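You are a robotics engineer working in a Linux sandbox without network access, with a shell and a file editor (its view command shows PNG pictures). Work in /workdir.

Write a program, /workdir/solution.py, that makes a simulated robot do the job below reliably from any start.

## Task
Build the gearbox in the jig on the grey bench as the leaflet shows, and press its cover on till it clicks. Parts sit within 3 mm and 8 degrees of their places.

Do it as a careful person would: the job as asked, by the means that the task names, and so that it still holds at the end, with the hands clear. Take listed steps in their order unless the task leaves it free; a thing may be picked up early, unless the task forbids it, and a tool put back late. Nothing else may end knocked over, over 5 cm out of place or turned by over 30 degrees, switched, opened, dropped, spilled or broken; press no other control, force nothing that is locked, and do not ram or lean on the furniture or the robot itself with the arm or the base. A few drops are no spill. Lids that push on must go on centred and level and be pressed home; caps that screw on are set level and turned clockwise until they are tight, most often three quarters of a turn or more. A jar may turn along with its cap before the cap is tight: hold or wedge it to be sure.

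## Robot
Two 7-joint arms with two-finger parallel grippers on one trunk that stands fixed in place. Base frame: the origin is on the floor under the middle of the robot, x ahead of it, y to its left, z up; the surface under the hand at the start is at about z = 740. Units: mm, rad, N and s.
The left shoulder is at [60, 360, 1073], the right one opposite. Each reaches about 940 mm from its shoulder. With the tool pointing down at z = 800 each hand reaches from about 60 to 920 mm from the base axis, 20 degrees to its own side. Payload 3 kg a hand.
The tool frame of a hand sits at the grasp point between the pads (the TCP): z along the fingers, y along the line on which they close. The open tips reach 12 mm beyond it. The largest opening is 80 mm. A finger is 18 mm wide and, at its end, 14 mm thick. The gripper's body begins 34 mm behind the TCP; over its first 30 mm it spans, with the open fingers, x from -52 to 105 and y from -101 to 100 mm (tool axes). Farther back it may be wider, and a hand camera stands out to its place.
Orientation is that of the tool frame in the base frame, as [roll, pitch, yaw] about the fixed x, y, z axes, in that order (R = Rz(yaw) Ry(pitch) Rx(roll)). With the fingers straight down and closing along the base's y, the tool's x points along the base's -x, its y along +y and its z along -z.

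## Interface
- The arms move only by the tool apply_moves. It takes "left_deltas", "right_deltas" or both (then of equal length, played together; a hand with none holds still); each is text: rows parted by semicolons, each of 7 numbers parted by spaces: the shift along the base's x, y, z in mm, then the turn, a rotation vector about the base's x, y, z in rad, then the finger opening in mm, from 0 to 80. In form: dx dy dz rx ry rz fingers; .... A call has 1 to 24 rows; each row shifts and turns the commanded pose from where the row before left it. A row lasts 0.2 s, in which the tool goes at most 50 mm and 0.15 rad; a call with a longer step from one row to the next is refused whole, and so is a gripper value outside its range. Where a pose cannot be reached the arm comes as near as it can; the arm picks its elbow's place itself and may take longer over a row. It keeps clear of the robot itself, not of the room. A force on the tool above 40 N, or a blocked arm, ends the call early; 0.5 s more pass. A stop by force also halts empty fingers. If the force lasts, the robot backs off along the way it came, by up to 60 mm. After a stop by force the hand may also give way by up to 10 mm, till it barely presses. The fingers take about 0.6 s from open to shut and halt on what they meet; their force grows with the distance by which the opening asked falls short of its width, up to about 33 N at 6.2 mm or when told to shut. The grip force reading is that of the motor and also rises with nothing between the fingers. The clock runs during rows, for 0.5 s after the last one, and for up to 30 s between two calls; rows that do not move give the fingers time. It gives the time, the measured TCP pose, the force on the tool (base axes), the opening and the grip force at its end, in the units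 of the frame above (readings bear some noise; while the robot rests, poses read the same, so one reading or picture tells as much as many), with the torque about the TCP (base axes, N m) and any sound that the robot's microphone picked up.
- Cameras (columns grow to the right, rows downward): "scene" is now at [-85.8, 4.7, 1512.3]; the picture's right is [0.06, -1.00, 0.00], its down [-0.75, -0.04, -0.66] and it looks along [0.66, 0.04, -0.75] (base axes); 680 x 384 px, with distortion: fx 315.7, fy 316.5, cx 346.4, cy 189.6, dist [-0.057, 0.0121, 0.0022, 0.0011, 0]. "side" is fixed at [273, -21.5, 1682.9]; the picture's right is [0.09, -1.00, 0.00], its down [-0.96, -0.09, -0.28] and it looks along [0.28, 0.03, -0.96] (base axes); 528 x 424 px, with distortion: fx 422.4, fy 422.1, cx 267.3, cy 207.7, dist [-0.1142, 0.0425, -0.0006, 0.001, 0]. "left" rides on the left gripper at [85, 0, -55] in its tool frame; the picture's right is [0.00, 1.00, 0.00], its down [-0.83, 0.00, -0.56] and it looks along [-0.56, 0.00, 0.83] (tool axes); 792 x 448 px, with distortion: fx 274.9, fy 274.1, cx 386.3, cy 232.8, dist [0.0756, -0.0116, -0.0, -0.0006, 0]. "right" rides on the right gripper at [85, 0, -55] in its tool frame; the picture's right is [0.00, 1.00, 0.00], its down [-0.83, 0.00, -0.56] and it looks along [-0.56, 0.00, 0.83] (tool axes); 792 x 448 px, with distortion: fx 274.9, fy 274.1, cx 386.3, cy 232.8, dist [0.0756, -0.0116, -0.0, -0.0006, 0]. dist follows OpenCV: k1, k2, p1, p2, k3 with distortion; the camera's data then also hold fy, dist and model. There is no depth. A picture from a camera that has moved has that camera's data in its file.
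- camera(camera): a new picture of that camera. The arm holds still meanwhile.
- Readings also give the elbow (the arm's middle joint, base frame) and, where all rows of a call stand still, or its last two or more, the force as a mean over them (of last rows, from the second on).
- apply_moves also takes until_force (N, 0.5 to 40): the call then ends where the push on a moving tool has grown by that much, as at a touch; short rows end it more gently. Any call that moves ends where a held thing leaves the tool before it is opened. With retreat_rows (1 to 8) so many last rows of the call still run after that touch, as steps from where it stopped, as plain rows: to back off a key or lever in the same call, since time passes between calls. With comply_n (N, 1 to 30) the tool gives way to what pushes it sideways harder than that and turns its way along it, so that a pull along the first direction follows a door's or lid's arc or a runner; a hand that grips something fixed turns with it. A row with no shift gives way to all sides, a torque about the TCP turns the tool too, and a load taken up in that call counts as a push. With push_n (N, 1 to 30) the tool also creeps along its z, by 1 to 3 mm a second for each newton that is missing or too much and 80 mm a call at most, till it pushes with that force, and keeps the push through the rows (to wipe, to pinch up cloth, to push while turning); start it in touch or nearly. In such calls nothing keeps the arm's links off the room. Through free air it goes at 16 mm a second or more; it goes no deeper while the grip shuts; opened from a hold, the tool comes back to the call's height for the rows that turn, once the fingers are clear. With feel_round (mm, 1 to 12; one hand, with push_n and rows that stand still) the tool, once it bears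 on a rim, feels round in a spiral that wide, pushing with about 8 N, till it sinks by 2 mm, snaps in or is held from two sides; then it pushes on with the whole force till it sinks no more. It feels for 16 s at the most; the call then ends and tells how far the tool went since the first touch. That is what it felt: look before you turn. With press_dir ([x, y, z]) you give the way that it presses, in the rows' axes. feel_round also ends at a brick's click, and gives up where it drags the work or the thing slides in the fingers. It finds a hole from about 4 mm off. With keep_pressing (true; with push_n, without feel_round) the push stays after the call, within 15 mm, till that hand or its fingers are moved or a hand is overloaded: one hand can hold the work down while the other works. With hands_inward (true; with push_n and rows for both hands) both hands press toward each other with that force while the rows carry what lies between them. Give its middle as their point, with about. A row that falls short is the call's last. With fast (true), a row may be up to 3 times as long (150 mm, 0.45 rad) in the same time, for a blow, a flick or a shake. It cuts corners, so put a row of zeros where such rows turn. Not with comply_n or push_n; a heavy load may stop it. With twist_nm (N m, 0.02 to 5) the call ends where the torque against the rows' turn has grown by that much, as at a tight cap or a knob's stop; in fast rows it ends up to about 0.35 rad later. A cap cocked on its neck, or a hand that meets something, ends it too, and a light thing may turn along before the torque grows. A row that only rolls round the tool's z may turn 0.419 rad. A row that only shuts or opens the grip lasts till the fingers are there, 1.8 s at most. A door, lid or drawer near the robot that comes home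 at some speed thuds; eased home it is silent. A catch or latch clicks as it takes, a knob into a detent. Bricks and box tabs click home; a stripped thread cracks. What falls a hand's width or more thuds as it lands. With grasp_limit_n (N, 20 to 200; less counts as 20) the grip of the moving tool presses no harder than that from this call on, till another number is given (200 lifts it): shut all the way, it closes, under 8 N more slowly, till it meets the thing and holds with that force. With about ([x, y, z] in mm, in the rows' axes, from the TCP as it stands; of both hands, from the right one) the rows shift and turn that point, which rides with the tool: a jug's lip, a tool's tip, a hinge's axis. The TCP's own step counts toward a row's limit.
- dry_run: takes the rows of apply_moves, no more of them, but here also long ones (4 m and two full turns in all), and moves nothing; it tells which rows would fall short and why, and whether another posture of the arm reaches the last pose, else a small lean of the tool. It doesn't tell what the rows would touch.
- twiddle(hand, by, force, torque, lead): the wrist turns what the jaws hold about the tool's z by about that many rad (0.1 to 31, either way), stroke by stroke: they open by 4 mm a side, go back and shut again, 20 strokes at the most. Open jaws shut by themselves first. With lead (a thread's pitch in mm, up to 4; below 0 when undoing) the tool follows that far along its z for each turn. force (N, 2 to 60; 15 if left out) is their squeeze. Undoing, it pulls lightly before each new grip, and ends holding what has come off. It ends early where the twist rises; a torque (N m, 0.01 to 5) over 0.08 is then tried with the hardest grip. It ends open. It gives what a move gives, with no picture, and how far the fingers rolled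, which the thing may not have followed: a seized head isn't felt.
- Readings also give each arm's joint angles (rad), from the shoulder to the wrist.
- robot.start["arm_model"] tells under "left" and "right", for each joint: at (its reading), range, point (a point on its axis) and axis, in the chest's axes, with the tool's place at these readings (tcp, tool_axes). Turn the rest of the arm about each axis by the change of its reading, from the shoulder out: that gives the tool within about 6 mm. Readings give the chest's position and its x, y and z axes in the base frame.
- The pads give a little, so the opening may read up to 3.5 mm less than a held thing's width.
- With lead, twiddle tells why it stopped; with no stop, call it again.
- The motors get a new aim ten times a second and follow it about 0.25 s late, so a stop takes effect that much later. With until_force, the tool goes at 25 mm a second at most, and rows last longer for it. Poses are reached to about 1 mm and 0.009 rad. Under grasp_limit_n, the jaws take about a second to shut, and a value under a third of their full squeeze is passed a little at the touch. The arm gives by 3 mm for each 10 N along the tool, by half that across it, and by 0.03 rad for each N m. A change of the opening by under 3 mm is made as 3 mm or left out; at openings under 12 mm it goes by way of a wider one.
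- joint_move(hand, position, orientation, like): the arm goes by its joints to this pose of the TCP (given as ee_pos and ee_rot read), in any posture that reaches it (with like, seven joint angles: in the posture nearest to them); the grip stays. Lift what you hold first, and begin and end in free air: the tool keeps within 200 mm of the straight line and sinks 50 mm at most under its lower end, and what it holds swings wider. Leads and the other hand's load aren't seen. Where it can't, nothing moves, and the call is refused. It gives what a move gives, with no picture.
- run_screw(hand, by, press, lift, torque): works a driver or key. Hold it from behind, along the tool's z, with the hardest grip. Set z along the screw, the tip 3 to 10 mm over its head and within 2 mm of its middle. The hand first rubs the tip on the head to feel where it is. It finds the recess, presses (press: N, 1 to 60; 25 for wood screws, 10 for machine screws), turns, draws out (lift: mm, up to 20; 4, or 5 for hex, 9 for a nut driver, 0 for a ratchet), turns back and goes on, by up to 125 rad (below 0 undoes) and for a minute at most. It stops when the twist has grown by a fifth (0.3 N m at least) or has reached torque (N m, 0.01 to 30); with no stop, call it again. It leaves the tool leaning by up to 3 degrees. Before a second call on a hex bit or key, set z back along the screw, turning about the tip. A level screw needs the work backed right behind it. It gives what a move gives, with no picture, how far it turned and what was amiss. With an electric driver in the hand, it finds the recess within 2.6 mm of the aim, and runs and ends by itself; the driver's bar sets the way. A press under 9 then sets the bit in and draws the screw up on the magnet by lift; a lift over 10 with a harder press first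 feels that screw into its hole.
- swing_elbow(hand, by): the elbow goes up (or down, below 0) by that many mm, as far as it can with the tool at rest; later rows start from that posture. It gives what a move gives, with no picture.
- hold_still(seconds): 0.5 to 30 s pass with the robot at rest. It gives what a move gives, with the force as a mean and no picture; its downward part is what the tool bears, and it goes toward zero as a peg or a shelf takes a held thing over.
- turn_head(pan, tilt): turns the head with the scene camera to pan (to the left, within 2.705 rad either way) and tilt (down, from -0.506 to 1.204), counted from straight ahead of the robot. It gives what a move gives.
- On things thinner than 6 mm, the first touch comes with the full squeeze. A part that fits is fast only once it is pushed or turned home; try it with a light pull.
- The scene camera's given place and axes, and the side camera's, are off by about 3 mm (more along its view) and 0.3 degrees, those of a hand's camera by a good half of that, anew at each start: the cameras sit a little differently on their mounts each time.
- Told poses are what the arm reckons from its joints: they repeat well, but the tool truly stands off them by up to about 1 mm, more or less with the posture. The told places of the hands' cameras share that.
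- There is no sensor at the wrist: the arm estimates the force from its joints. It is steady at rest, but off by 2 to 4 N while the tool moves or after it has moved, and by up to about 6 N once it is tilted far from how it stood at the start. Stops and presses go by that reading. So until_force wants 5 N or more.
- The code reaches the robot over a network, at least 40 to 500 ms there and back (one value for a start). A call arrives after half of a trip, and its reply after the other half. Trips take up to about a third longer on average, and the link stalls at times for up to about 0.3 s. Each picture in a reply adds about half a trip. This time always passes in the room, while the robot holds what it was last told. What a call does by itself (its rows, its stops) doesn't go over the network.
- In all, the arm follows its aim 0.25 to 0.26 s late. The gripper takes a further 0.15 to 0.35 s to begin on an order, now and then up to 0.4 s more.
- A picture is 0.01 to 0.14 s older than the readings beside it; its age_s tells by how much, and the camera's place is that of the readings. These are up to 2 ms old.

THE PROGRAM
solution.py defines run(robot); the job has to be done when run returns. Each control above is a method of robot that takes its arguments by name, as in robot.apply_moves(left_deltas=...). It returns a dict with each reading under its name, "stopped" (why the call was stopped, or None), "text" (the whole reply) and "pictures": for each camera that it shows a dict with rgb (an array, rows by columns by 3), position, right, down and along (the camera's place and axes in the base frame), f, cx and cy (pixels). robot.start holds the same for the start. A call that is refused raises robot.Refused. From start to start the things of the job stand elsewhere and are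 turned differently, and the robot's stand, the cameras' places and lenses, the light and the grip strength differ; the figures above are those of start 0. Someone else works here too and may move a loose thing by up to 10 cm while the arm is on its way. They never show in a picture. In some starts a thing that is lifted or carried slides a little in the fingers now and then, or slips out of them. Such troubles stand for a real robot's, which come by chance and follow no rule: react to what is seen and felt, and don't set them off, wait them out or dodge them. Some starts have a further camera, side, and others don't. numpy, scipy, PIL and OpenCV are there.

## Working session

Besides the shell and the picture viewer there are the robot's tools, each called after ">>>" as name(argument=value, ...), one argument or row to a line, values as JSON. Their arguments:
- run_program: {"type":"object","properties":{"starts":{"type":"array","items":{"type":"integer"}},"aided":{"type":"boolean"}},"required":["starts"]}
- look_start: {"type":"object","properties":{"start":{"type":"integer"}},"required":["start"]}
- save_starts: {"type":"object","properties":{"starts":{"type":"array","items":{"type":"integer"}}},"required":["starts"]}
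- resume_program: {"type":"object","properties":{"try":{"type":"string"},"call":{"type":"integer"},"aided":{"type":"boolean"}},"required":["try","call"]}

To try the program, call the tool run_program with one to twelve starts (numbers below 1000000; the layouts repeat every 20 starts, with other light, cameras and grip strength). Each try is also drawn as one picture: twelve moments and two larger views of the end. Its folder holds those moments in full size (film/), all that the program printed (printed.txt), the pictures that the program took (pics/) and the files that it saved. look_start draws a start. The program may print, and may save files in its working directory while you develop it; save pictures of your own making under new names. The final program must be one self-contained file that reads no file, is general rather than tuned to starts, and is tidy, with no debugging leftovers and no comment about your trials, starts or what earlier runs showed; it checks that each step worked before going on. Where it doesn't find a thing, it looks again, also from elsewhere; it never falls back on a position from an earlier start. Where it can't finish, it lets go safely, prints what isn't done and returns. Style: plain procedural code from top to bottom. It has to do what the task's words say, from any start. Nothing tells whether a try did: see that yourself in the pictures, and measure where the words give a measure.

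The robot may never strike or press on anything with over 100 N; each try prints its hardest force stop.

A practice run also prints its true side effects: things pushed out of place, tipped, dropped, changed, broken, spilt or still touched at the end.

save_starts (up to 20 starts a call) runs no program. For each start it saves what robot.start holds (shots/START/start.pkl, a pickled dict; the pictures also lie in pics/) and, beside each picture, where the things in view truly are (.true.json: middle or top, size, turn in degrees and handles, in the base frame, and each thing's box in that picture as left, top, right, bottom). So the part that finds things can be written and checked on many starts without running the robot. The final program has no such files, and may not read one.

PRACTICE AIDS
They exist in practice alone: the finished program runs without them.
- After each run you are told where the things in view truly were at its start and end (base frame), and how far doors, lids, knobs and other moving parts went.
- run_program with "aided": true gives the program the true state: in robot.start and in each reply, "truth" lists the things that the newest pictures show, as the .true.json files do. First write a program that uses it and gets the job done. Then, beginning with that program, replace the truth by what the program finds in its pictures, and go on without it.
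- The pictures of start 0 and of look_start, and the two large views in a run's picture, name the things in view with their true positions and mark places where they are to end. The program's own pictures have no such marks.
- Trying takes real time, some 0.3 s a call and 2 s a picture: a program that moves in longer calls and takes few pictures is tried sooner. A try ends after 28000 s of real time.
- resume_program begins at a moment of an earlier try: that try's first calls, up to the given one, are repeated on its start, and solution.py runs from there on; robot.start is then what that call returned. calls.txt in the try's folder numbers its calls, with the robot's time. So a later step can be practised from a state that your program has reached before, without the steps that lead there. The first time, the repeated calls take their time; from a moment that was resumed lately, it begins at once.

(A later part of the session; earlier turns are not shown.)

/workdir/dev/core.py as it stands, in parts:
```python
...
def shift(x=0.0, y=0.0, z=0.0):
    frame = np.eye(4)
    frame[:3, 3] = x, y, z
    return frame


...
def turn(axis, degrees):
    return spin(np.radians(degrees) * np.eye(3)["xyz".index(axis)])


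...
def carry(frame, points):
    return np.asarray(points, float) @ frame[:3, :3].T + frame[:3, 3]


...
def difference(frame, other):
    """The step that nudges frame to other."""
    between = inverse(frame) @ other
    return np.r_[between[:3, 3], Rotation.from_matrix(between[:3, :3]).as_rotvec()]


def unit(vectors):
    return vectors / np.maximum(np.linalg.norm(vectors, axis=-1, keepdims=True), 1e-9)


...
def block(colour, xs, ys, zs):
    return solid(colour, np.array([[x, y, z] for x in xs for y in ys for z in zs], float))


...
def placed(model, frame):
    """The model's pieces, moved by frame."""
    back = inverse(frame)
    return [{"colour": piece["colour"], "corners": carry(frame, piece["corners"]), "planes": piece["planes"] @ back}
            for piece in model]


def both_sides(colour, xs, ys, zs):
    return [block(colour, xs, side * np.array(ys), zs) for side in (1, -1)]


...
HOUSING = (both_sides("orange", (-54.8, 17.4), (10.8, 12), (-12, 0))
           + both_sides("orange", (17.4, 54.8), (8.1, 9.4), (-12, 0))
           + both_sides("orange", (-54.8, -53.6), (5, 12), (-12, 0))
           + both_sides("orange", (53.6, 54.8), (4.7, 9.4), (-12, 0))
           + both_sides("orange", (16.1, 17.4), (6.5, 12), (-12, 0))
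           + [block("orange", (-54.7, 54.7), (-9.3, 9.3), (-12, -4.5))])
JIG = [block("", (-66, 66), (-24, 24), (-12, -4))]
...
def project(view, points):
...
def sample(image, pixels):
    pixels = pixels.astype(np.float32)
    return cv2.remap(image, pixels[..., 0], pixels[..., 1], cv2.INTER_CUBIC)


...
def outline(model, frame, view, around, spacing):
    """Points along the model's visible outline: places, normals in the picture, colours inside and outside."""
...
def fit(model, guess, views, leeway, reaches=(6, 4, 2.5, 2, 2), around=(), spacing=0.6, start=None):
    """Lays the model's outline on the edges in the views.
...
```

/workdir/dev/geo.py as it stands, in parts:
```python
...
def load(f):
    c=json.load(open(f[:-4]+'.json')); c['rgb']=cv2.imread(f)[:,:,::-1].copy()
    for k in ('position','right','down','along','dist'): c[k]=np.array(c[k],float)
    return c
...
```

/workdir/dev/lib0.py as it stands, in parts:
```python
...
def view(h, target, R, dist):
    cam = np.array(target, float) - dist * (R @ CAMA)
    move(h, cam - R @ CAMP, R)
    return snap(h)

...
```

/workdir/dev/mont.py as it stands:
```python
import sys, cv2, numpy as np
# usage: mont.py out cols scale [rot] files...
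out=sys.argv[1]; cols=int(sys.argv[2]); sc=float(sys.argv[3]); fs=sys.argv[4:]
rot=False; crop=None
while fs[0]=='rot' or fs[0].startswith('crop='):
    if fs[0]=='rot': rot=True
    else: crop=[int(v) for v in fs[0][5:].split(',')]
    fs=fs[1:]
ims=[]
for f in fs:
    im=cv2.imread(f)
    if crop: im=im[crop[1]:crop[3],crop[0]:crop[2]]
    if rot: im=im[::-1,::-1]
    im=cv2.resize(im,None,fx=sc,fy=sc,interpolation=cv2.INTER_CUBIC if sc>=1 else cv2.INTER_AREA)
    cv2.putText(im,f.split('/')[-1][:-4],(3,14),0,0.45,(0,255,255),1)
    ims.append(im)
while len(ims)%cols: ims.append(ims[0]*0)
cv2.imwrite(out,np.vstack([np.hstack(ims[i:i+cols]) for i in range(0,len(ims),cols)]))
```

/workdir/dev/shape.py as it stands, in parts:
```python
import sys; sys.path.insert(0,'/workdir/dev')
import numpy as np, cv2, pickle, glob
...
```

View /tmp/a.png

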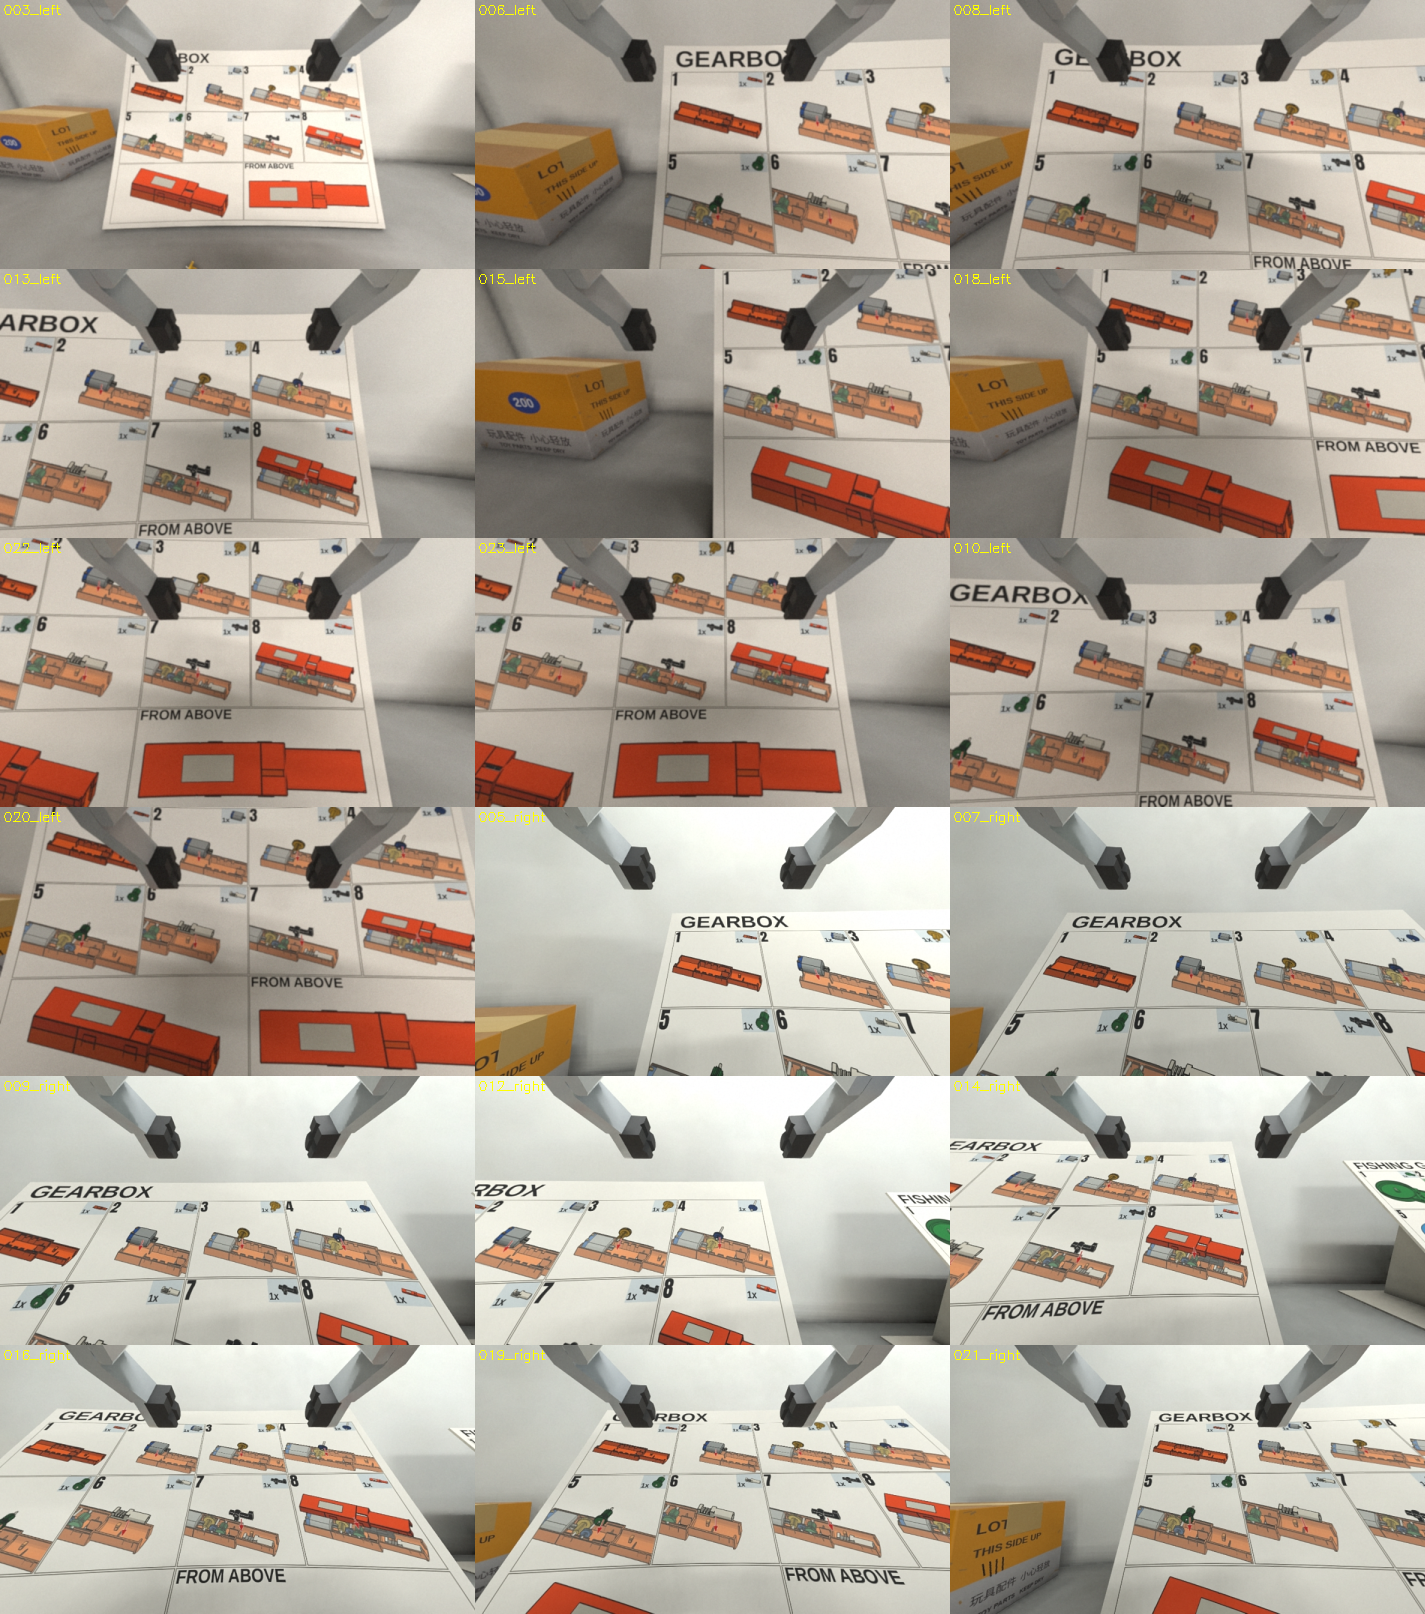

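```bash
cd /workdir; cat > /tmp/h.py <<'E'
import sys; sys.path.insert(0,'dev')
from core import *
import pickle, glob
np.set_printoptions(precision=2, suppress=True, linewidth=170)
def mk(a,b,w,n,s):
    return (both_sides("orange", (-a, s), (w-1.2, w), (-12, 0))
           + both_sides("orange", (s, b), (n-1.3, n), (-12, 0))
           + both_sides("orange", (-a, -a+1.2), (5, w), (-12, 0))
           + both_sides("orange", (b-1.2, b), (4.7, n), (-12, 0))
           + both_sides("orange", (s-1.3, s), (6.5, w), (-12, 0))
           + [block("orange", (-a+.1, b-.1), (-n+.1, n-.1), (-12, -4.5))])
L=[]
for f in sorted(glob.glob('runs/009*/hs.pkl')): L+=pickle.load(open(f,'rb'))
for p in [(54.8,54.8,12,9.4,17.4),(54.5,54.5,12,9.4,17.4),(54.5,54.5,11.8,9.2,17.4),(54.5,54.5,11.6,9.0,17.4),(54.2,54.2,11.8,9.2,17.4),(54.8,54.8,11.8,9.2,17.4)]:
    print(p)
    for h,H,V,z in L:
        g=shift(H[0],H[1],760)@turn('z',-90)
        F,s=fit(mk(*p),g,V,(3,3,3,.05,.05,1),around=placed(JIG,g),spacing=1.5)
        F2,s2=fit(mk(*p),g,V[:3],(3,3,3,.05,.05,1),around=placed(JIG,g),spacing=1.5)
        print('  ',h,difference(g,F)[[0,1,2,5]]*[1,1,1,57.3],round(s,2),difference(g,F2)[[0,1,2,5]]*[1,1,1,57.3],'touch',round(z-12.3-760,2))
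E
python /tmp/h.py
```

```text
(54.8, 54.8, 12, 9.4, 17.4)
   left [-0.19  0.47 -0.75 -0.  ] 0.56 [-0.21  0.57 -0.75 -0.  ] touch 0.3
   right [ 0.09  0.18 -1.19 -0.04] 0.58 [ 0.1  -0.09 -1.11 -0.  ] touch -0.3
   left [-0.35 -0.63 -1.29  0.15] 0.6 [-0.29 -0.55 -1.4   0.17] touch -0.6
   right [-0.17  0.8  -0.88 -0.2 ] 0.6 [-0.18  0.58 -0.83 -0.18] touch 0.3
   left [ 0.83 -0.1  -0.53 -0.05] 0.58 [ 0.85 -0.27 -0.49  0.13] touch 0.4
   right [-0.21  0.63 -0.64 -0.03] 0.58 [-0.09  0.69 -0.73  0.04] touch 0.3
(54.5, 54.5, 12, 9.4, 17.4)
   left [-0.29  0.34 -0.58 -0.03] 0.55 [-0.26  0.31 -0.52 -0.01] touch 0.3
   right [-0.01  0.12 -1.12 -0.03] 0.52 [ 0.12 -0.39 -0.85  0.04] touch -0.3
   left [-0.42 -0.72 -1.16  0.15] 0.55 [-0.32 -0.85 -1.13  0.21] touch -0.6
   right [-0.35  0.74 -0.79 -0.19] 0.55 [-0.24  0.28 -0.57 -0.19] touch 0.3
   left [ 0.78 -0.17 -0.41 -0.06] 0.54 [ 0.85 -0.57 -0.23  0.14] touch 0.4
   right [-0.23  0.52 -0.51 -0.03] 0.53 [-0.06  0.42 -0.5   0.04] touch 0.3
(54.5, 54.5, 11.8, 9.2, 17.4)
   left [-0.3   0.43 -0.49 -0.01] 0.56 [-0.3   0.31 -0.4   0.  ] touch 0.3
   right [ 0.01  0.18 -1.03 -0.02] 0.51 [ 0.1  -0.3  -0.77  0.02] touch -0.3
   left [-0.42 -0.64 -1.09  0.14] 0.57 [-0.34 -0.78 -1.08  0.16] touch -0.6
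   right [-0.33  0.81 -0.74 -0.17] 0.56 [-0.23  0.32 -0.48 -0.18] touch 0.3
   left [ 0.77 -0.15 -0.3  -0.02] 0.54 [ 0.85 -0.49 -0.15  0.07] touch 0.4
   right [-0.24  0.61 -0.39 -0.04] 0.54 [-0.04  0.5  -0.42  0.02] touch 0.3
(54.5, 54.5, 11.6, 9.0, 17.4)
   left [-0.3   0.53 -0.42 -0.  ] 0.54 [-0.3   0.28 -0.26 -0.03] touch 0.3
   right [ 0.05  0.21 -0.97 -0.  ] 0.47 [ 0.14 -0.28 -0.67  0.04] touch -0.3
   left [-0.42 -0.49 -1.09  0.1 ] 0.55 [-0.34 -0.78 -1.    0.11] touch -0.6
   right [-0.29  0.85 -0.64 -0.17] 0.51 [-0.27  0.27 -0.35 -0.21] touch 0.3
   left [ 0.77 -0.06 -0.28 -0.03] 0.5 [ 0.81 -0.47 -0.08 -0.01] touch 0.4
   right [-0.3   0.72 -0.35 -0.05] 0.51 [-0.1   0.53 -0.33 -0.05] touch 0.3
(54.2, 54.2, 11.8, 9.2, 17.4)
   left [-0.24  0.36 -0.39  0.02] 0.53 [-0.26  0.08 -0.19  0.03] touch 0.3
   right [ 0.06  0.12 -0.96  0.01] 0.46 [ 0.14 -0.57 -0.53  0.07] touch -0.3
   left [-0.49 -0.71 -0.98  0.15] 0.53 [-0.33 -1.01 -0.86  0.19] touch -0.6
   right [-0.35  0.74 -0.65 -0.17] 0.51 [-0.2   0.07 -0.24 -0.16] touch 0.3
   left [ 0.77 -0.21 -0.2  -0.02] 0.49 [ 0.85 -0.75  0.08  0.1 ] touch 0.4
   right [-0.08  0.55 -0.32 -0.03] 0.5 [ 0.04  0.27 -0.21  0.05] touch 0.3
(54.8, 54.8, 11.8, 9.2, 17.4)
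   left [-0.19  0.54 -0.64  0.01] 0.58 [-0.21  0.59 -0.66  0.01] touch 0.3
   right [ 0.09  0.25 -1.12 -0.01] 0.58 [ 0.12 -0.03 -1.01  0.02] touch -0.3
   left [-0.37 -0.53 -1.24  0.14] 0.61 [-0.31 -0.53 -1.32  0.15] touch -0.6
   right [-0.18  0.86 -0.82 -0.16] 0.61 [-0.18  0.59 -0.74 -0.17] touch 0.3
   left [ 0.86 -0.04 -0.45 -0.01] 0.59 [ 0.86 -0.2  -0.41  0.04] touch 0.4
   right [-0.24  0.7  -0.54 -0.03] 0.59 [-0.09  0.77 -0.66 -0.01] touch 0.3
```

```bash
cd /workdir; cat > dev/viz.py <<'E'
import sys; sys.path.insert(0,'/workdir/dev')
import numpy as np, cv2
import core
from core import *
np.set_printoptions(precision=2, suppress=True, linewidth=170)
def zoom(view, target, w, h, s, marks=(), gamma=.75, right=None):
    """Virtual view centred on target with s px/mm; marks = list of (points, rgb)."""
    t=np.asarray(target,float); eye=view['camera'][:3,3]; d=t-eye; n=unit(d)
    r=unit(np.cross(n,[0,0,1.])) if right is None else unit(np.asarray(right,float)-n*(n@np.asarray(right,float)))
    dn=np.cross(n,r)
    U,V=np.meshgrid((np.arange(int(w*s))+.5)/s-w/2,(np.arange(int(h*s))+.5)/s-h/2)
    im=sample(view['rgb'],project(view,t+U[...,None]*r+V[...,None]*dn))
    im=(255*(im/255.)**gamma).astype(np.uint8)
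    for P,c in marks:
        if len(P)==0: continue
        Q=np.asarray(P)-eye; Q=Q*(d@d)/(Q@d)[:,None]-d
        for a,b in zip((Q@r+w/2)*s-.5,(Q@dn+h/2)*s-.5):
            if 0<=a<im.shape[1]-1 and 0<=b<im.shape[0]-1: im[int(round(b)),int(round(a))]=c
    return im
def over(view, model, frame, w, h, s, around=(), target=None, **k):
    P=outline(model,frame,view,around,2.5/s)[0]
    return zoom(view, frame[:3,3] if target is None else target, w,h,s,[(P,(0,255,255))],**k)
def flat(view, frame, w, h, s, gamma=.75):
    U,V=np.meshgrid((np.arange(int(w*s))+.5)/s-w/2,h/2-(np.arange(int(h*s))+.5)/s)
    im=sample(view['rgb'],project(view,carry(frame,np.stack([U,V,0*U],-1))))
    return (255*(im/255.)**gamma).astype(np.uint8)
def sheet(ims,cols,out='/tmp/a.png',labels=None):
    H=max(i.shape[0] for i in ims); W=max(i.shape[1] for i in ims)
    ims=[np.ascontiguousarray(np.pad(i,((0,H-i.shape[0]),(0,W-i.shape[1]),(0,0)))[:,:,::-1]) for i in ims]
    if labels:
        for i,l in zip(ims,labels): cv2.putText(i,str(l),(3,14),0,0.45,(0,255,255),1)
    while len(ims)%cols: ims.append(ims[0]*0)
    cv2.imwrite(out,np.vstack([np.hstack(ims[i:i+cols]) for i in range(0,len(ims),cols)]))
E
cat > /tmp/h.py <<'E'
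import sys; sys.path.insert(0,'dev')
from viz import *
import pickle, glob
L=[]
for f in sorted(glob.glob('runs/009*/hs.pkl')): L+=pickle.load(open(f,'rb'))
h,H,V,z=L[2]
g=shift(H[0],H[1],760)@turn('z',-90)
F,s=fit(HOUSING,g,V,(3,3,3,.05,.05,1),around=placed(JIG,g),spacing=1.5)
sheet([over(v,HOUSING,F,130,36,10,placed(JIG,g),right=[0,-1,0]) for v in V[:4]],1)
E
python /tmp/h.py
```

```text
(no output)
```

View /tmp/a.png

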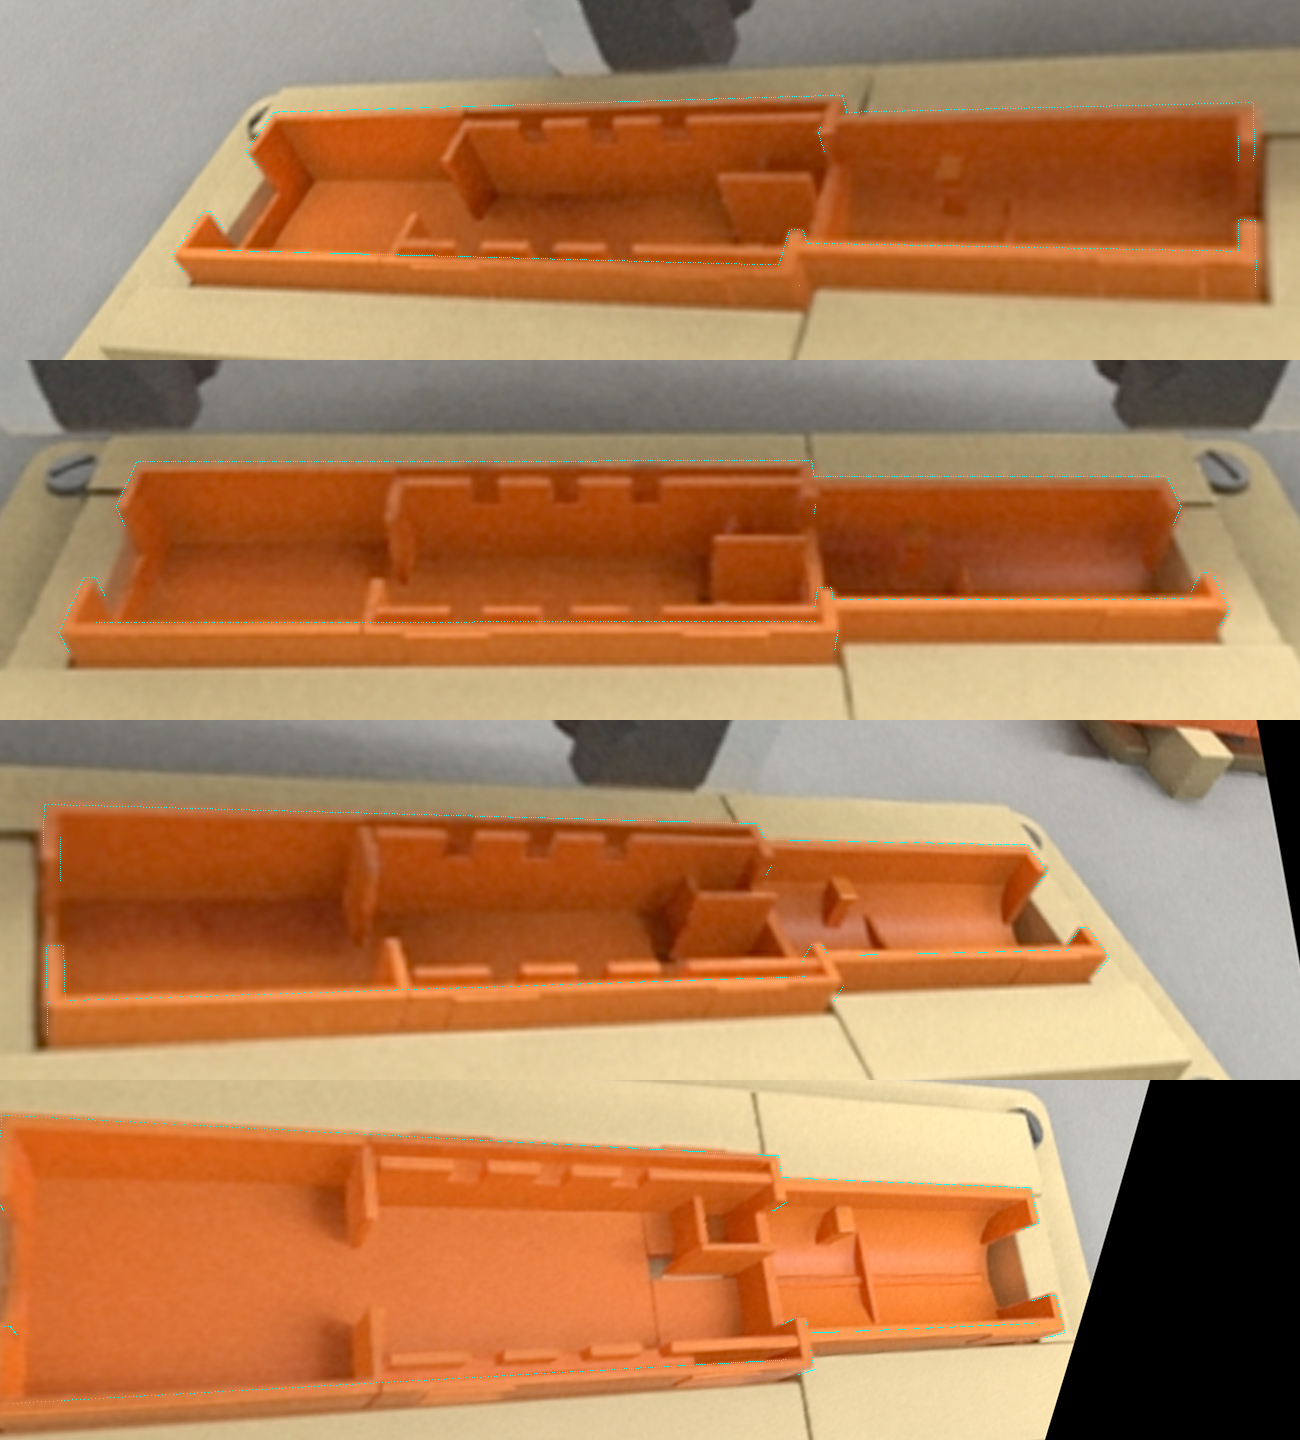

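```bash
cd /workdir; cat > /tmp/h.py <<'E'
import sys; sys.path.insert(0,'dev')
from viz import *
import pickle, glob
def mk(a,b,w,n,s):
    return (both_sides("orange", (-a, s), (w-1.2, w), (-12, 0))
           + both_sides("orange", (s, b), (n-1.3, n), (-12, 0))
           + both_sides("orange", (-a, -a+1.2), (5, w), (-12, 0))
           + both_sides("orange", (b-1.2, b), (4.7, n), (-12, 0))
           + both_sides("orange", (s-1.3, s), (6.5, w), (-12, 0))
           + [block("orange", (-a+.1, s-.1), (-w+.1, w-.1), (-12, -3.9)),block("orange", (0, b-.1), (-n+.1, n-.1), (-12, -3.9))])
L=[]
for f in sorted(glob.glob('runs/009*/hs.pkl')): L+=pickle.load(open(f,'rb'))
for p in [(54.8,54.8,12,9.4,17.4),(55,55,12,9.4,17.4),(54.5,54.5,11.8,9.2,17.4),(54.8,54.8,11.8,9.2,17.4),(54.8,54.8,11.8,9.2,17.1),(54.8,54.8,11.6,9.0,17.1)]:
    print(p)
    for h,H,V,z in L:
        g=shift(H[0],H[1],760)@turn('z',-90)
        F,s=fit(mk(*p),g,V,(3,3,3,.05,.05,1),around=placed(JIG,g),spacing=1.5)
        F2,s2=fit(mk(*p),g,V[:3],(3,3,3,.05,.05,1),around=placed(JIG,g),spacing=1.5)
        print('  ',h,difference(g,F)[[0,1,2,5]]*[1,1,1,57.3],round(s,2),difference(g,F2)[[0,1,2,5]]*[1,1,1,57.3],'touch',round(z-12.3-760,2))
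E
python /tmp/h.py
```

```text
(54.8, 54.8, 12, 9.4, 17.4)
   left [-0.19  0.47 -0.75 -0.  ] 0.56 [-0.21  0.57 -0.75 -0.  ] touch 0.3
   right [ 0.09  0.18 -1.19 -0.04] 0.58 [ 0.1  -0.1  -1.1  -0.01] touch -0.3
   left [-0.35 -0.63 -1.29  0.15] 0.59 [-0.29 -0.55 -1.4   0.17] touch -0.6
   right [-0.17  0.8  -0.88 -0.2 ] 0.6 [-0.18  0.58 -0.83 -0.18] touch 0.3
   left [ 0.83 -0.1  -0.53 -0.05] 0.58 [ 0.85 -0.27 -0.49  0.13] touch 0.4
   right [-0.21  0.63 -0.64 -0.03] 0.58 [-0.09  0.69 -0.73  0.04] touch 0.3
(55, 55, 12, 9.4, 17.4)
   left [-0.18  0.55 -0.86  0.01] 0.56 [-0.18  0.76 -0.92  0.01] touch 0.3
   right [ 0.09  0.27 -1.33 -0.03] 0.58 [ 0.11  0.12 -1.29  0.01] touch -0.3
   left [-0.36 -0.54 -1.44  0.17] 0.61 [-0.28 -0.34 -1.58  0.2 ] touch -0.6
   right [-0.14  0.89 -1.02 -0.18] 0.62 [-0.14  0.77 -1.   -0.15] touch 0.3
   left [ 0.85 -0.01 -0.67 -0.02] 0.6 [ 0.89 -0.07 -0.68  0.15] touch 0.4
   right [-0.22  0.71 -0.77 -0.02] 0.59 [-0.1   0.88 -0.9   0.02] touch 0.3
(54.5, 54.5, 11.8, 9.2, 17.4)
   left [-0.3   0.43 -0.49 -0.01] 0.56 [-0.3   0.33 -0.41 -0.  ] touch 0.3
   right [ 0.01  0.18 -1.02 -0.02] 0.51 [ 0.1  -0.31 -0.77  0.03] touch -0.3
   left [-0.42 -0.64 -1.09  0.14] 0.57 [-0.34 -0.78 -1.08  0.16] touch -0.6
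   right [-0.33  0.81 -0.74 -0.17] 0.56 [-0.23  0.32 -0.48 -0.18] touch 0.3
   left [ 0.77 -0.15 -0.3  -0.02] 0.54 [ 0.85 -0.49 -0.15  0.07] touch 0.4
   right [-0.24  0.61 -0.39 -0.04] 0.54 [-0.04  0.5  -0.42  0.02] touch 0.3
(54.8, 54.8, 11.8, 9.2, 17.4)
   left [-0.19  0.54 -0.64  0.01] 0.58 [-0.21  0.59 -0.66  0.01] touch 0.3
   right [ 0.09  0.25 -1.12 -0.01] 0.58 [ 0.12 -0.03 -1.01  0.02] touch -0.3
   left [-0.37 -0.53 -1.24  0.15] 0.61 [-0.31 -0.53 -1.32  0.15] touch -0.6
   right [-0.18  0.86 -0.82 -0.16] 0.61 [-0.18  0.59 -0.74 -0.17] touch 0.3
   left [ 0.86 -0.04 -0.45 -0.01] 0.59 [ 0.86 -0.2  -0.41  0.04] touch 0.4
   right [-0.24  0.7  -0.54 -0.03] 0.59 [-0.09  0.77 -0.66 -0.01] touch 0.3
(54.8, 54.8, 11.8, 9.2, 17.1)
   left [-0.15  0.52 -0.61  0.02] 0.58 [-0.15  0.57 -0.63  0.02] touch 0.3
   right [ 0.16  0.24 -1.11 -0.  ] 0.57 [ 0.16 -0.04 -1.    0.04] touch -0.3
   left [-0.31 -0.54 -1.22  0.16] 0.61 [-0.24 -0.55 -1.3   0.18] touch -0.6
   right [-0.13  0.86 -0.82 -0.16] 0.61 [-0.16  0.59 -0.73 -0.16] touch 0.3
   left [ 0.93 -0.05 -0.43 -0.  ] 0.59 [ 0.91 -0.21 -0.4   0.07] touch 0.4
   right [-0.17  0.7  -0.53 -0.02] 0.58 [-0.05  0.76 -0.65  0.01] touch 0.3
(54.8, 54.8, 11.6, 9.0, 17.1)
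   left [-0.13  0.63 -0.56 -0.  ] 0.56 [-0.14  0.58 -0.52 -0.05] touch 0.3
   right [ 0.16  0.31 -1.08 -0.01] 0.53 [ 0.15 -0.03 -0.91  0.03] touch -0.3
   left [-0.3  -0.37 -1.25  0.1 ] 0.59 [-0.23 -0.54 -1.23  0.12] touch -0.6
   right [-0.11  0.96 -0.78 -0.19] 0.57 [-0.16  0.58 -0.63 -0.2 ] touch 0.3
   left [ 0.93  0.06 -0.4  -0.08] 0.56 [ 0.91 -0.21 -0.31 -0.  ] touch 0.4
   right [-0.17  0.83 -0.51 -0.05] 0.56 [-0.06  0.79 -0.56 -0.06] touch 0.3
```

```bash
cd /workdir; cat runs/009_start*/printed.txt | head -60; head -50 runs/008_start14/printed.txt
```

```text
left touch 772.6 [-0.4 -1.1  0.2] stopped in row 2 (left hand): the force on the tool changed by as much as was asked; the commanded pose now lies on the row's line, as far along as the tool got
right touch 772.0 [-0.4 -1.  -0.1] stopped in row 2 (right hand): the force on the tool changed by as much as was asked; the commanded pose now lies on the row's line, as far along as the tool got
left touch 771.7 [-0.2  1.  -1.5] stopped in row 2 (left hand): the force on the tool changed by as much as was asked; the commanded pose now lies on the row's line, as far along as the tool got
0.2 [ 0.   0.  -0.2] [0 2 0 0 0 2 0]
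0.4 [ 0.   0.  -0.1] [0 0 0 0 0 2 0]
0.6 [-0.1  1.  -0.3] [-1  0  0  2  0  0 -2]
0.8 [-0.1  0.9 -0.2] [-1  0  0  2  0  0 -2]
1.0 [-0.1  0.9 -0.2] [-1  0  0  2  0  0 -2]
1.2 [-0.1  0.9 -0.2] [-1  0  0  2  0  0 -2]
1.4 [-0.1  0.9 -0.2] [-1  0  0  2  0  0 -2]
1.6 [-0.1  0.9 -0.2] [-1  0  0  2  0  0 -2]
1.8 [0.1 1.6 0. ] [-3 -1  0  4  0 -1 -3]
2.0 [0.1 1.7 0. ] [-3 -1  0  4  0 -1 -3]
1.8 [0.1 1.6 0. ] [-3 -1  0  4  0 -1 -3]
1.6 [0.1 1.6 0. ] [-3 -1  0  4  0 -1 -3]
1.4 [0.1 1.7 0. ] [-3 -1  0  4  0 -1 -3]
1.2 [0.  0.8 0. ] [-1  0  0  2  0  0 -2]
1.0 [0.  0.9 0. ] [-1  0  0  2  0  0 -2]
0.8 [0.  0.9 0. ] [-1  0  0  2  0  0 -2]
0.6 [ 0.   0.9 -0.1] [-1  0  0  2  0  0 -2]
0.4 [0.  0.9 0. ] [-1  0  0  2  0  0 -2]
0.2 [-0.1 -0.4 -0.1] [ 0  0  0 -1  0  2  0]
0.0 [-0.2 -0.3 -0.2] [0 0 0 0 0 2 0]
right touch 772.6 [0.5 1.2 0.2] stopped in row 2 (right hand): the force on the tool changed by as much as was asked; the commanded pose now lies on the row's line, as far along as the tool got
left touch 772.7 [-0.3  0.3  1.8] stopped in row 2 (left hand): the force on the tool changed by as much as was asked; the commanded pose now lies on the row's line, as far along as the tool got
right touch 772.6 [-0.5 -0.9  1.6] stopped in row 2 (right hand): the force on the tool changed by as much as was asked; the commanded pose now lies on the row's line, as far along as the tool got
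cal 0.9583333
go [-0.04 -0.07 -0.07  0.21 -0.17  0.  ]
  hold [-0.07  0.15 -0.17  0.21 -0.23 -0.11]
  again [-0.07  0.15 -0.07 -0.09  0.17 -0.11]
  again [-0.01  0.07 -0.17 -0.09  0.17 -0.11]
  again [-0.01  0.07 -0.17  0.21 -0.17  0.17]
go [0.72 0.34 0.8  0.21 0.   0.12]
  hold [0.63 0.29 0.9  0.21 0.   0.23]
  again [ 0.45  0.2  -0.2  -0.49  0.11  0.23]
  again [-0.3  -0.53 -0.4   0.21 -0.   -0.23]
  again [-0.26 -0.17  0.9   0.21 -0.   -0.23]
go [ 0.28 -0.69 -0.82 -0.61 -0.23  0.24]
  hold [ 0.33 -0.78 -0.72 -0.61 -0.12  0.12]
  again [-0.36  0.21  0.08  0.38  0.    0.12]
  again [-0.2  -0.27 -0.22 -0.09 -0.    0.06]
  again [-0.11 -0.22 -0.22 -0.09 -0.    0.06]
go [ 0.16  0.22 -0.11  0.32 -0.   -0.21]
  hold [ 0.24  0.15 -0.31  0.32 -0.11 -0.1 ]
  again [ 0.32  0.09 -0.21 -0.09  0.23 -0.1 ]
  again [ 0.16  0.22  0.79 -0.09  0.23 -0.1 ]
  again [-0.96  0.1  -0.31  0.02 -0.46 -0.1 ]
go [ 0.86  0.39 -0.11 -0.09 -0.11  0.1 ]
  hold [ 0.82  0.19 -0.11 -0.09 -0.11  0.21]
  again [-0.01  0.03 -0.21 -0.03  0.17 -0.19]
  again [-0.13 -0.06 -0.31 -0.03  0.17 -0.19]
  again [-0.23 -0.04  0.69  0.03  0.17  0.32]
759.0 [519.2 -19.8 759. ] [0.5 0.6 0.6]
758.0 [520.3 -20.2 758.2] [ 1.2 -0.4  0.2]
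757.0 [520.3 -19.7 757. ] [1.1 0.1 0.2]
756.0 [520.1 -19.7 756.1] [0.6 0.  0.4]
755.0 [519.9 -19.9 755. ] [ 0.7  0.5 -0.4]
754.0 [519.9 -20.6 753.8] [1.9 0.3 0.2]
753.0 [519.7 -19.3 752.8] [0.7 0.3 0.6]
752.0 [520.5 -20.5 752.5] [0.6 0.6 2.1]
751.0 [520.4 -20.3 752.5] [ 3.1 -1.4  3.2]
750.0 [520.4 -20.4 752.4] [ 1.7 -0.5  7.6]
[ 0.16 -0.02 -0.73 -0.06  0.    0.43] 0.7367296331037174
777.0 [615.7  19.8 776.4] [ 0.4 -0.8  0.2]
776.0 [614.7  19.9 776.7] [ 0.9 -0.4  0.1]
775.0 [614.5  20.1 774.4] [ 1.1 -0.1  0.8]
774.0 [616.   19.4 774.8] [-0.3  0.2  1.4]
773.0 [614.2  20.6 772.6] [0.6 0.3 0. ]
772.0 [615.   20.3 772.5] [1.  0.2 2. ]
771.0 [615.2  20.2 772.4] [-0.3  1.1  3.6]
770.0 [615.6  19.7 772.3] [-2.2  3.6  7.6]
769.0 [615.7  19.7 772.2] [-3.3  4.7 15.7]
768.0 [615.6  19.7 772. ] [-3.9  5.7 22.8]
20 20.2 0.1 1.2999999999999972
12 12.2 0.1 1.5
9 8.5 0.1 1.0
```

```bash
cd /workdir; cat > /tmp/h.py <<'E'
import sys; sys.path.insert(0,'dev')
from viz import *
import pickle, glob
def mk(a,b,w,n,s):
    return [block("orange", (-a, s), (-w, w), (-12, 0)),block("orange", (0, b), (-n, n), (-12, 0))]
L=[]
for f in sorted(glob.glob('runs/009*/hs.pkl')): L+=pickle.load(open(f,'rb'))
A=[block("",(-66,66),(-24,24),(-12,-4)),block("",(-56,-52),(-5.5,5.5),(-12,.2)),block("",(52,56),(-5.5,5.5),(-12,.2))]
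for p in [(54.8,54.8,11.8,9.2,17.3)]:
    print(p)
    for h,H,V,z in L:
        g=shift(H[0],H[1],760)@turn('z',-90)
        F,s=fit(mk(*p),g,V,(3,3,3,.05,.05,1),around=placed(A,g),spacing=1.)
        print('  ',h,difference(g,F)[[0,1,2,5]]*[1,1,1,57.3],round(s,2),'touch',round(z-12.45-760,2))
        for v in V:
            F2,s2=fit(mk(*p),F,[v],(3,3,.01,.05,.05,1),around=placed(A,F),spacing=1.)
            print('      ',difference(F,F2)[[0,1,2,5]]*[1,1,1,57.3],round(s2,2))
E
python /tmp/h.py
```

```text
(54.8, 54.8, 11.8, 9.2, 17.3)
   left [-0.18  0.55 -0.66 -0.03] 0.95 touch 0.15
       [ 0.39 -0.2   0.    0.31] 1.0
       [ 0.07  0.13  0.   -0.19] 0.97
       [-0.32  0.08  0.   -0.11] 0.99
       [-0.01 -0.16 -0.    0.14] 0.93
       [ 0.21  0.02 -0.   -0.01] 0.96
       [-0.14  0.21  0.   -0.  ] 1.0
   right [ 0.02  0.39 -1.33 -0.08] 0.86 touch -0.45
       [-0.23 -0.19  0.    0.1 ] 1.0
       [ 0.13 -0.12  0.    0.03] 0.99
       [ 0.08 -0.15  0.    0.04] 0.98
       [-0.5   0.04  0.   -0.03] 0.84
       [-0.74  0.27  0.    0.02] 0.8
       [ 0.19 -0.42  0.    0.12] 1.0
   left [-0.34 -0.48 -1.32  0.1 ] 0.93 touch -0.75
       [ 0.25 -0.16  0.    0.07] 1.0
       [ 0.05 -0.38  0.   -0.  ] 0.98
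       [ 0.02  0.13  0.   -0.05] 1.0
       [-0.21  0.17  0.   -0.05] 0.9
       [-0.31 -0.05  0.    0.04] 0.86
       [-0.06 -0.05  0.   -0.11] 1.0
   right [-0.22  0.96 -0.95 -0.22] 0.93 touch 0.15
       [-0.12 -0.17  0.    0.09] 0.97
       [-0.08 -0.33  0.   -0.11] 0.97
       [ 0.11 -0.07  0.   -0.03] 1.0
       [-0.1   0.2   0.   -0.04] 0.84
       [-0.07  0.05  0.    0.03] 0.9
       [ 0.22 -0.16  0.    0.04] 0.99
   left [ 0.85  0.06 -0.58 -0.07] 0.9 touch 0.25
       [ 0.04 -0.1   0.    0.02] 0.98
       [-0.02 -0.33  0.    0.07] 0.98
       [-0.02 -0.08  0.    0.17] 1.0
       [-0.44  0.08  0.   -0.  ] 0.87
       [-0.45  0.17  0.   -0.02] 0.83
       [ 0.12 -0.36  0.   -0.1 ] 1.0
   right [-0.23  0.74 -0.59 -0.05] 0.95 touch 0.15
       [0.41 0.06 0.   0.01] 1.0
       [ 0.1  -0.21  0.    0.15] 0.98
       [-0.17 -0.14  0.   -0.08] 0.99
       [-0.2  -0.05  0.   -0.  ] 0.97
       [-0.17  0.14  0.    0.03] 0.9
       [ 0.08 -0.03  0.    0.01] 0.99
```

```bash
cd /workdir; python dev/mont.py /tmp/a.png 2 0.9 rot runs/006_start15/pics/07[02479]_right.png runs/006_start15/pics/06[4]_right.png; python - <<'E'
import json,glob
for s in range(20):
    T={}
    for f in glob.glob(f'shots/{s}/pics/*.true.json'):
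        for t in json.load(open(f))['things']: T[t['name']]=t
    H=T['open housing']['centre']
    o=f"{s:2d} H{H[0]:.0f},{H[1]:.0f} "
    for n in ('pinion motor','yellow crown gear','black lever','labelled cover','gearbox leaflet'):
        t=T.get(n)
        o+=f"| {n.split()[1][:5]} "+("-" if t is None else f"{t['centre'][0]:.0f},{t['centre'][1]:.0f},{t['centre'][2]:.0f} y{t['yaw']:.0f} t{t['tilt']} ")
    print(o)
E
```

```text
 0 H615,-20 | motor 470,147,748 y16 t0 | crown 730,86,745 y-7 t22 | lever 560,-256,747 y8 t25 | cover 715,-112,744 y-69 t0 | leafl 891,45,873 y-83 t0 
 1 H665,-20 | motor 695,93,748 y-93 t0 | crown 758,156,745 y-52 t22 | lever 648,-272,747 y60 t25 | cover 725,-185,754 y-90 t0 | leafl 903,-99,873 y-79 t0 
 2 H665,30 | motor 585,300,748 y87 t0 | crown 727,32,745 y-119 t22 | lever 524,-110,747 y-74 t25 | cover 682,-182,744 y-82 t0 | leafl 925,-49,873 y-101 t0 
 3 H715,-120 | motor 569,-112,748 y-70 t0 | crown 655,-194,745 y126 t22 | lever 700,-257,748 y-128 t8 | cover 774,-324,754 y-92 t0 | leafl -
 4 H665,30 | motor 583,64,748 y60 t0 | crown 549,-114,745 y71 t26 | lever 684,-160,747 y144 t25 | cover 745,-130,750 y-91 t30 | leafl 921,17,873 y-102 t0 
 5 H615,-20 | motor 494,156,748 y74 t0 | crown 521,-62,745 y-56 t22 | lever 575,44,746 y-133 t53 | cover 631,-185,744 y-94 t0 | leafl 839,-17,873 y-94 t0 
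 6 H615,-20 | motor 504,156,748 y102 t0 | crown 735,118,745 y48 t22 | lever 664,-25,743 y-146 t90 | cover 739,-158,744 y-88 t0 | leafl 892,-61,873 y-88 t0 
 7 H615,-120 | motor 540,194,748 y160 t0 | crown 727,16,745 y161 t22 | lever 682,-77,747 y-20 t25 | cover 628,-328,744 y-96 t0 | leafl -
 8 H615,-20 | motor 679,-17,748 y-135 t0 | crown 714,106,745 y157 t26 | lever 625,-214,747 y-122 t25 | cover 736,-196,744 y-90 t0 | leafl 890,-53,873 y-89 t0 
 9 H615,30 | motor 442,298,748 y-120 t0 | crown 737,90,745 y13 t26 | lever 498,99,747 y-109 t25 | cover 720,-37,744 y-95 t0 | leafl 883,18,873 y-97 t0 
10 H715,80 | motor 597,108,748 y-96 t0 | crown 783,163,745 y127 t22 | lever 699,-123,747 y87 t25 | cover 737,-106,744 y-83 t0 | leafl 929,132,873 y-86 t0 
11 H665,30 | motor 700,175,748 y-172 t0 | crown 600,126,745 y139 t22 | lever 715,5,747 y1 t25 | cover 674,-184,744 y-96 t0 | leafl 896,80,873 y-96 t0 
12 H715,30 | motor 715,307,748 y-58 t0 | crown 587,-59,745 y-1 t22 | lever 717,-75,747 y-14 t25 | cover 775,-135,754 y-90 t0 | leafl -
13 H615,-20 | motor 678,113,748 y133 t0 | crown 719,-94,745 y68 t26 | lever 634,-180,747 y36 t25 | cover 675,-185,754 y-90 t0 | leafl 877,-17,873 y-98 t0 
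14 H615,-20 | motor 515,97,748 y-17 t0 | crown 548,-153,746 y128 t3 | lever 513,-240,747 y118 t25 | cover 675,-185,754 y-90 t0 | leafl 854,-62,873 y-78 t0 
15 H615,-20 | motor 518,-28,748 y33 t0 | crown 649,150,745 y37 t26 | lever 543,-69,747 y-176 t25 | cover 676,-181,754 y-93 t0 | leafl 850,-94,873 y-87 t0 
16 H715,-20 | motor 596,63,748 y-36 t0 | crown 761,215,745 y145 t22 | lever 792,82,747 y-133 t25 | cover 777,-62,744 y-91 t0 | leafl -
17 H615,-120 | motor 460,-89,748 y70 t0 | crown 686,-49,745 y88 t26 | lever 484,-227,747 y48 t25 | cover 724,-291,744 y-102 t0 | leafl -
18 H665,-20 | motor 737,244,748 y-75 t0 | crown 780,38,745 y-33 t22 | lever 605,-54,747 y104 t25 | cover 792,-155,744 y-95 t0 | leafl -
19 H615,-20 | motor 693,35,748 y-69 t0 | crown 541,104,745 y150 t22 | lever 484,-189,747 y29 t25 | cover 696,-185,750 y-94 t30 | leafl 843,50,873 y-94 t0 
```

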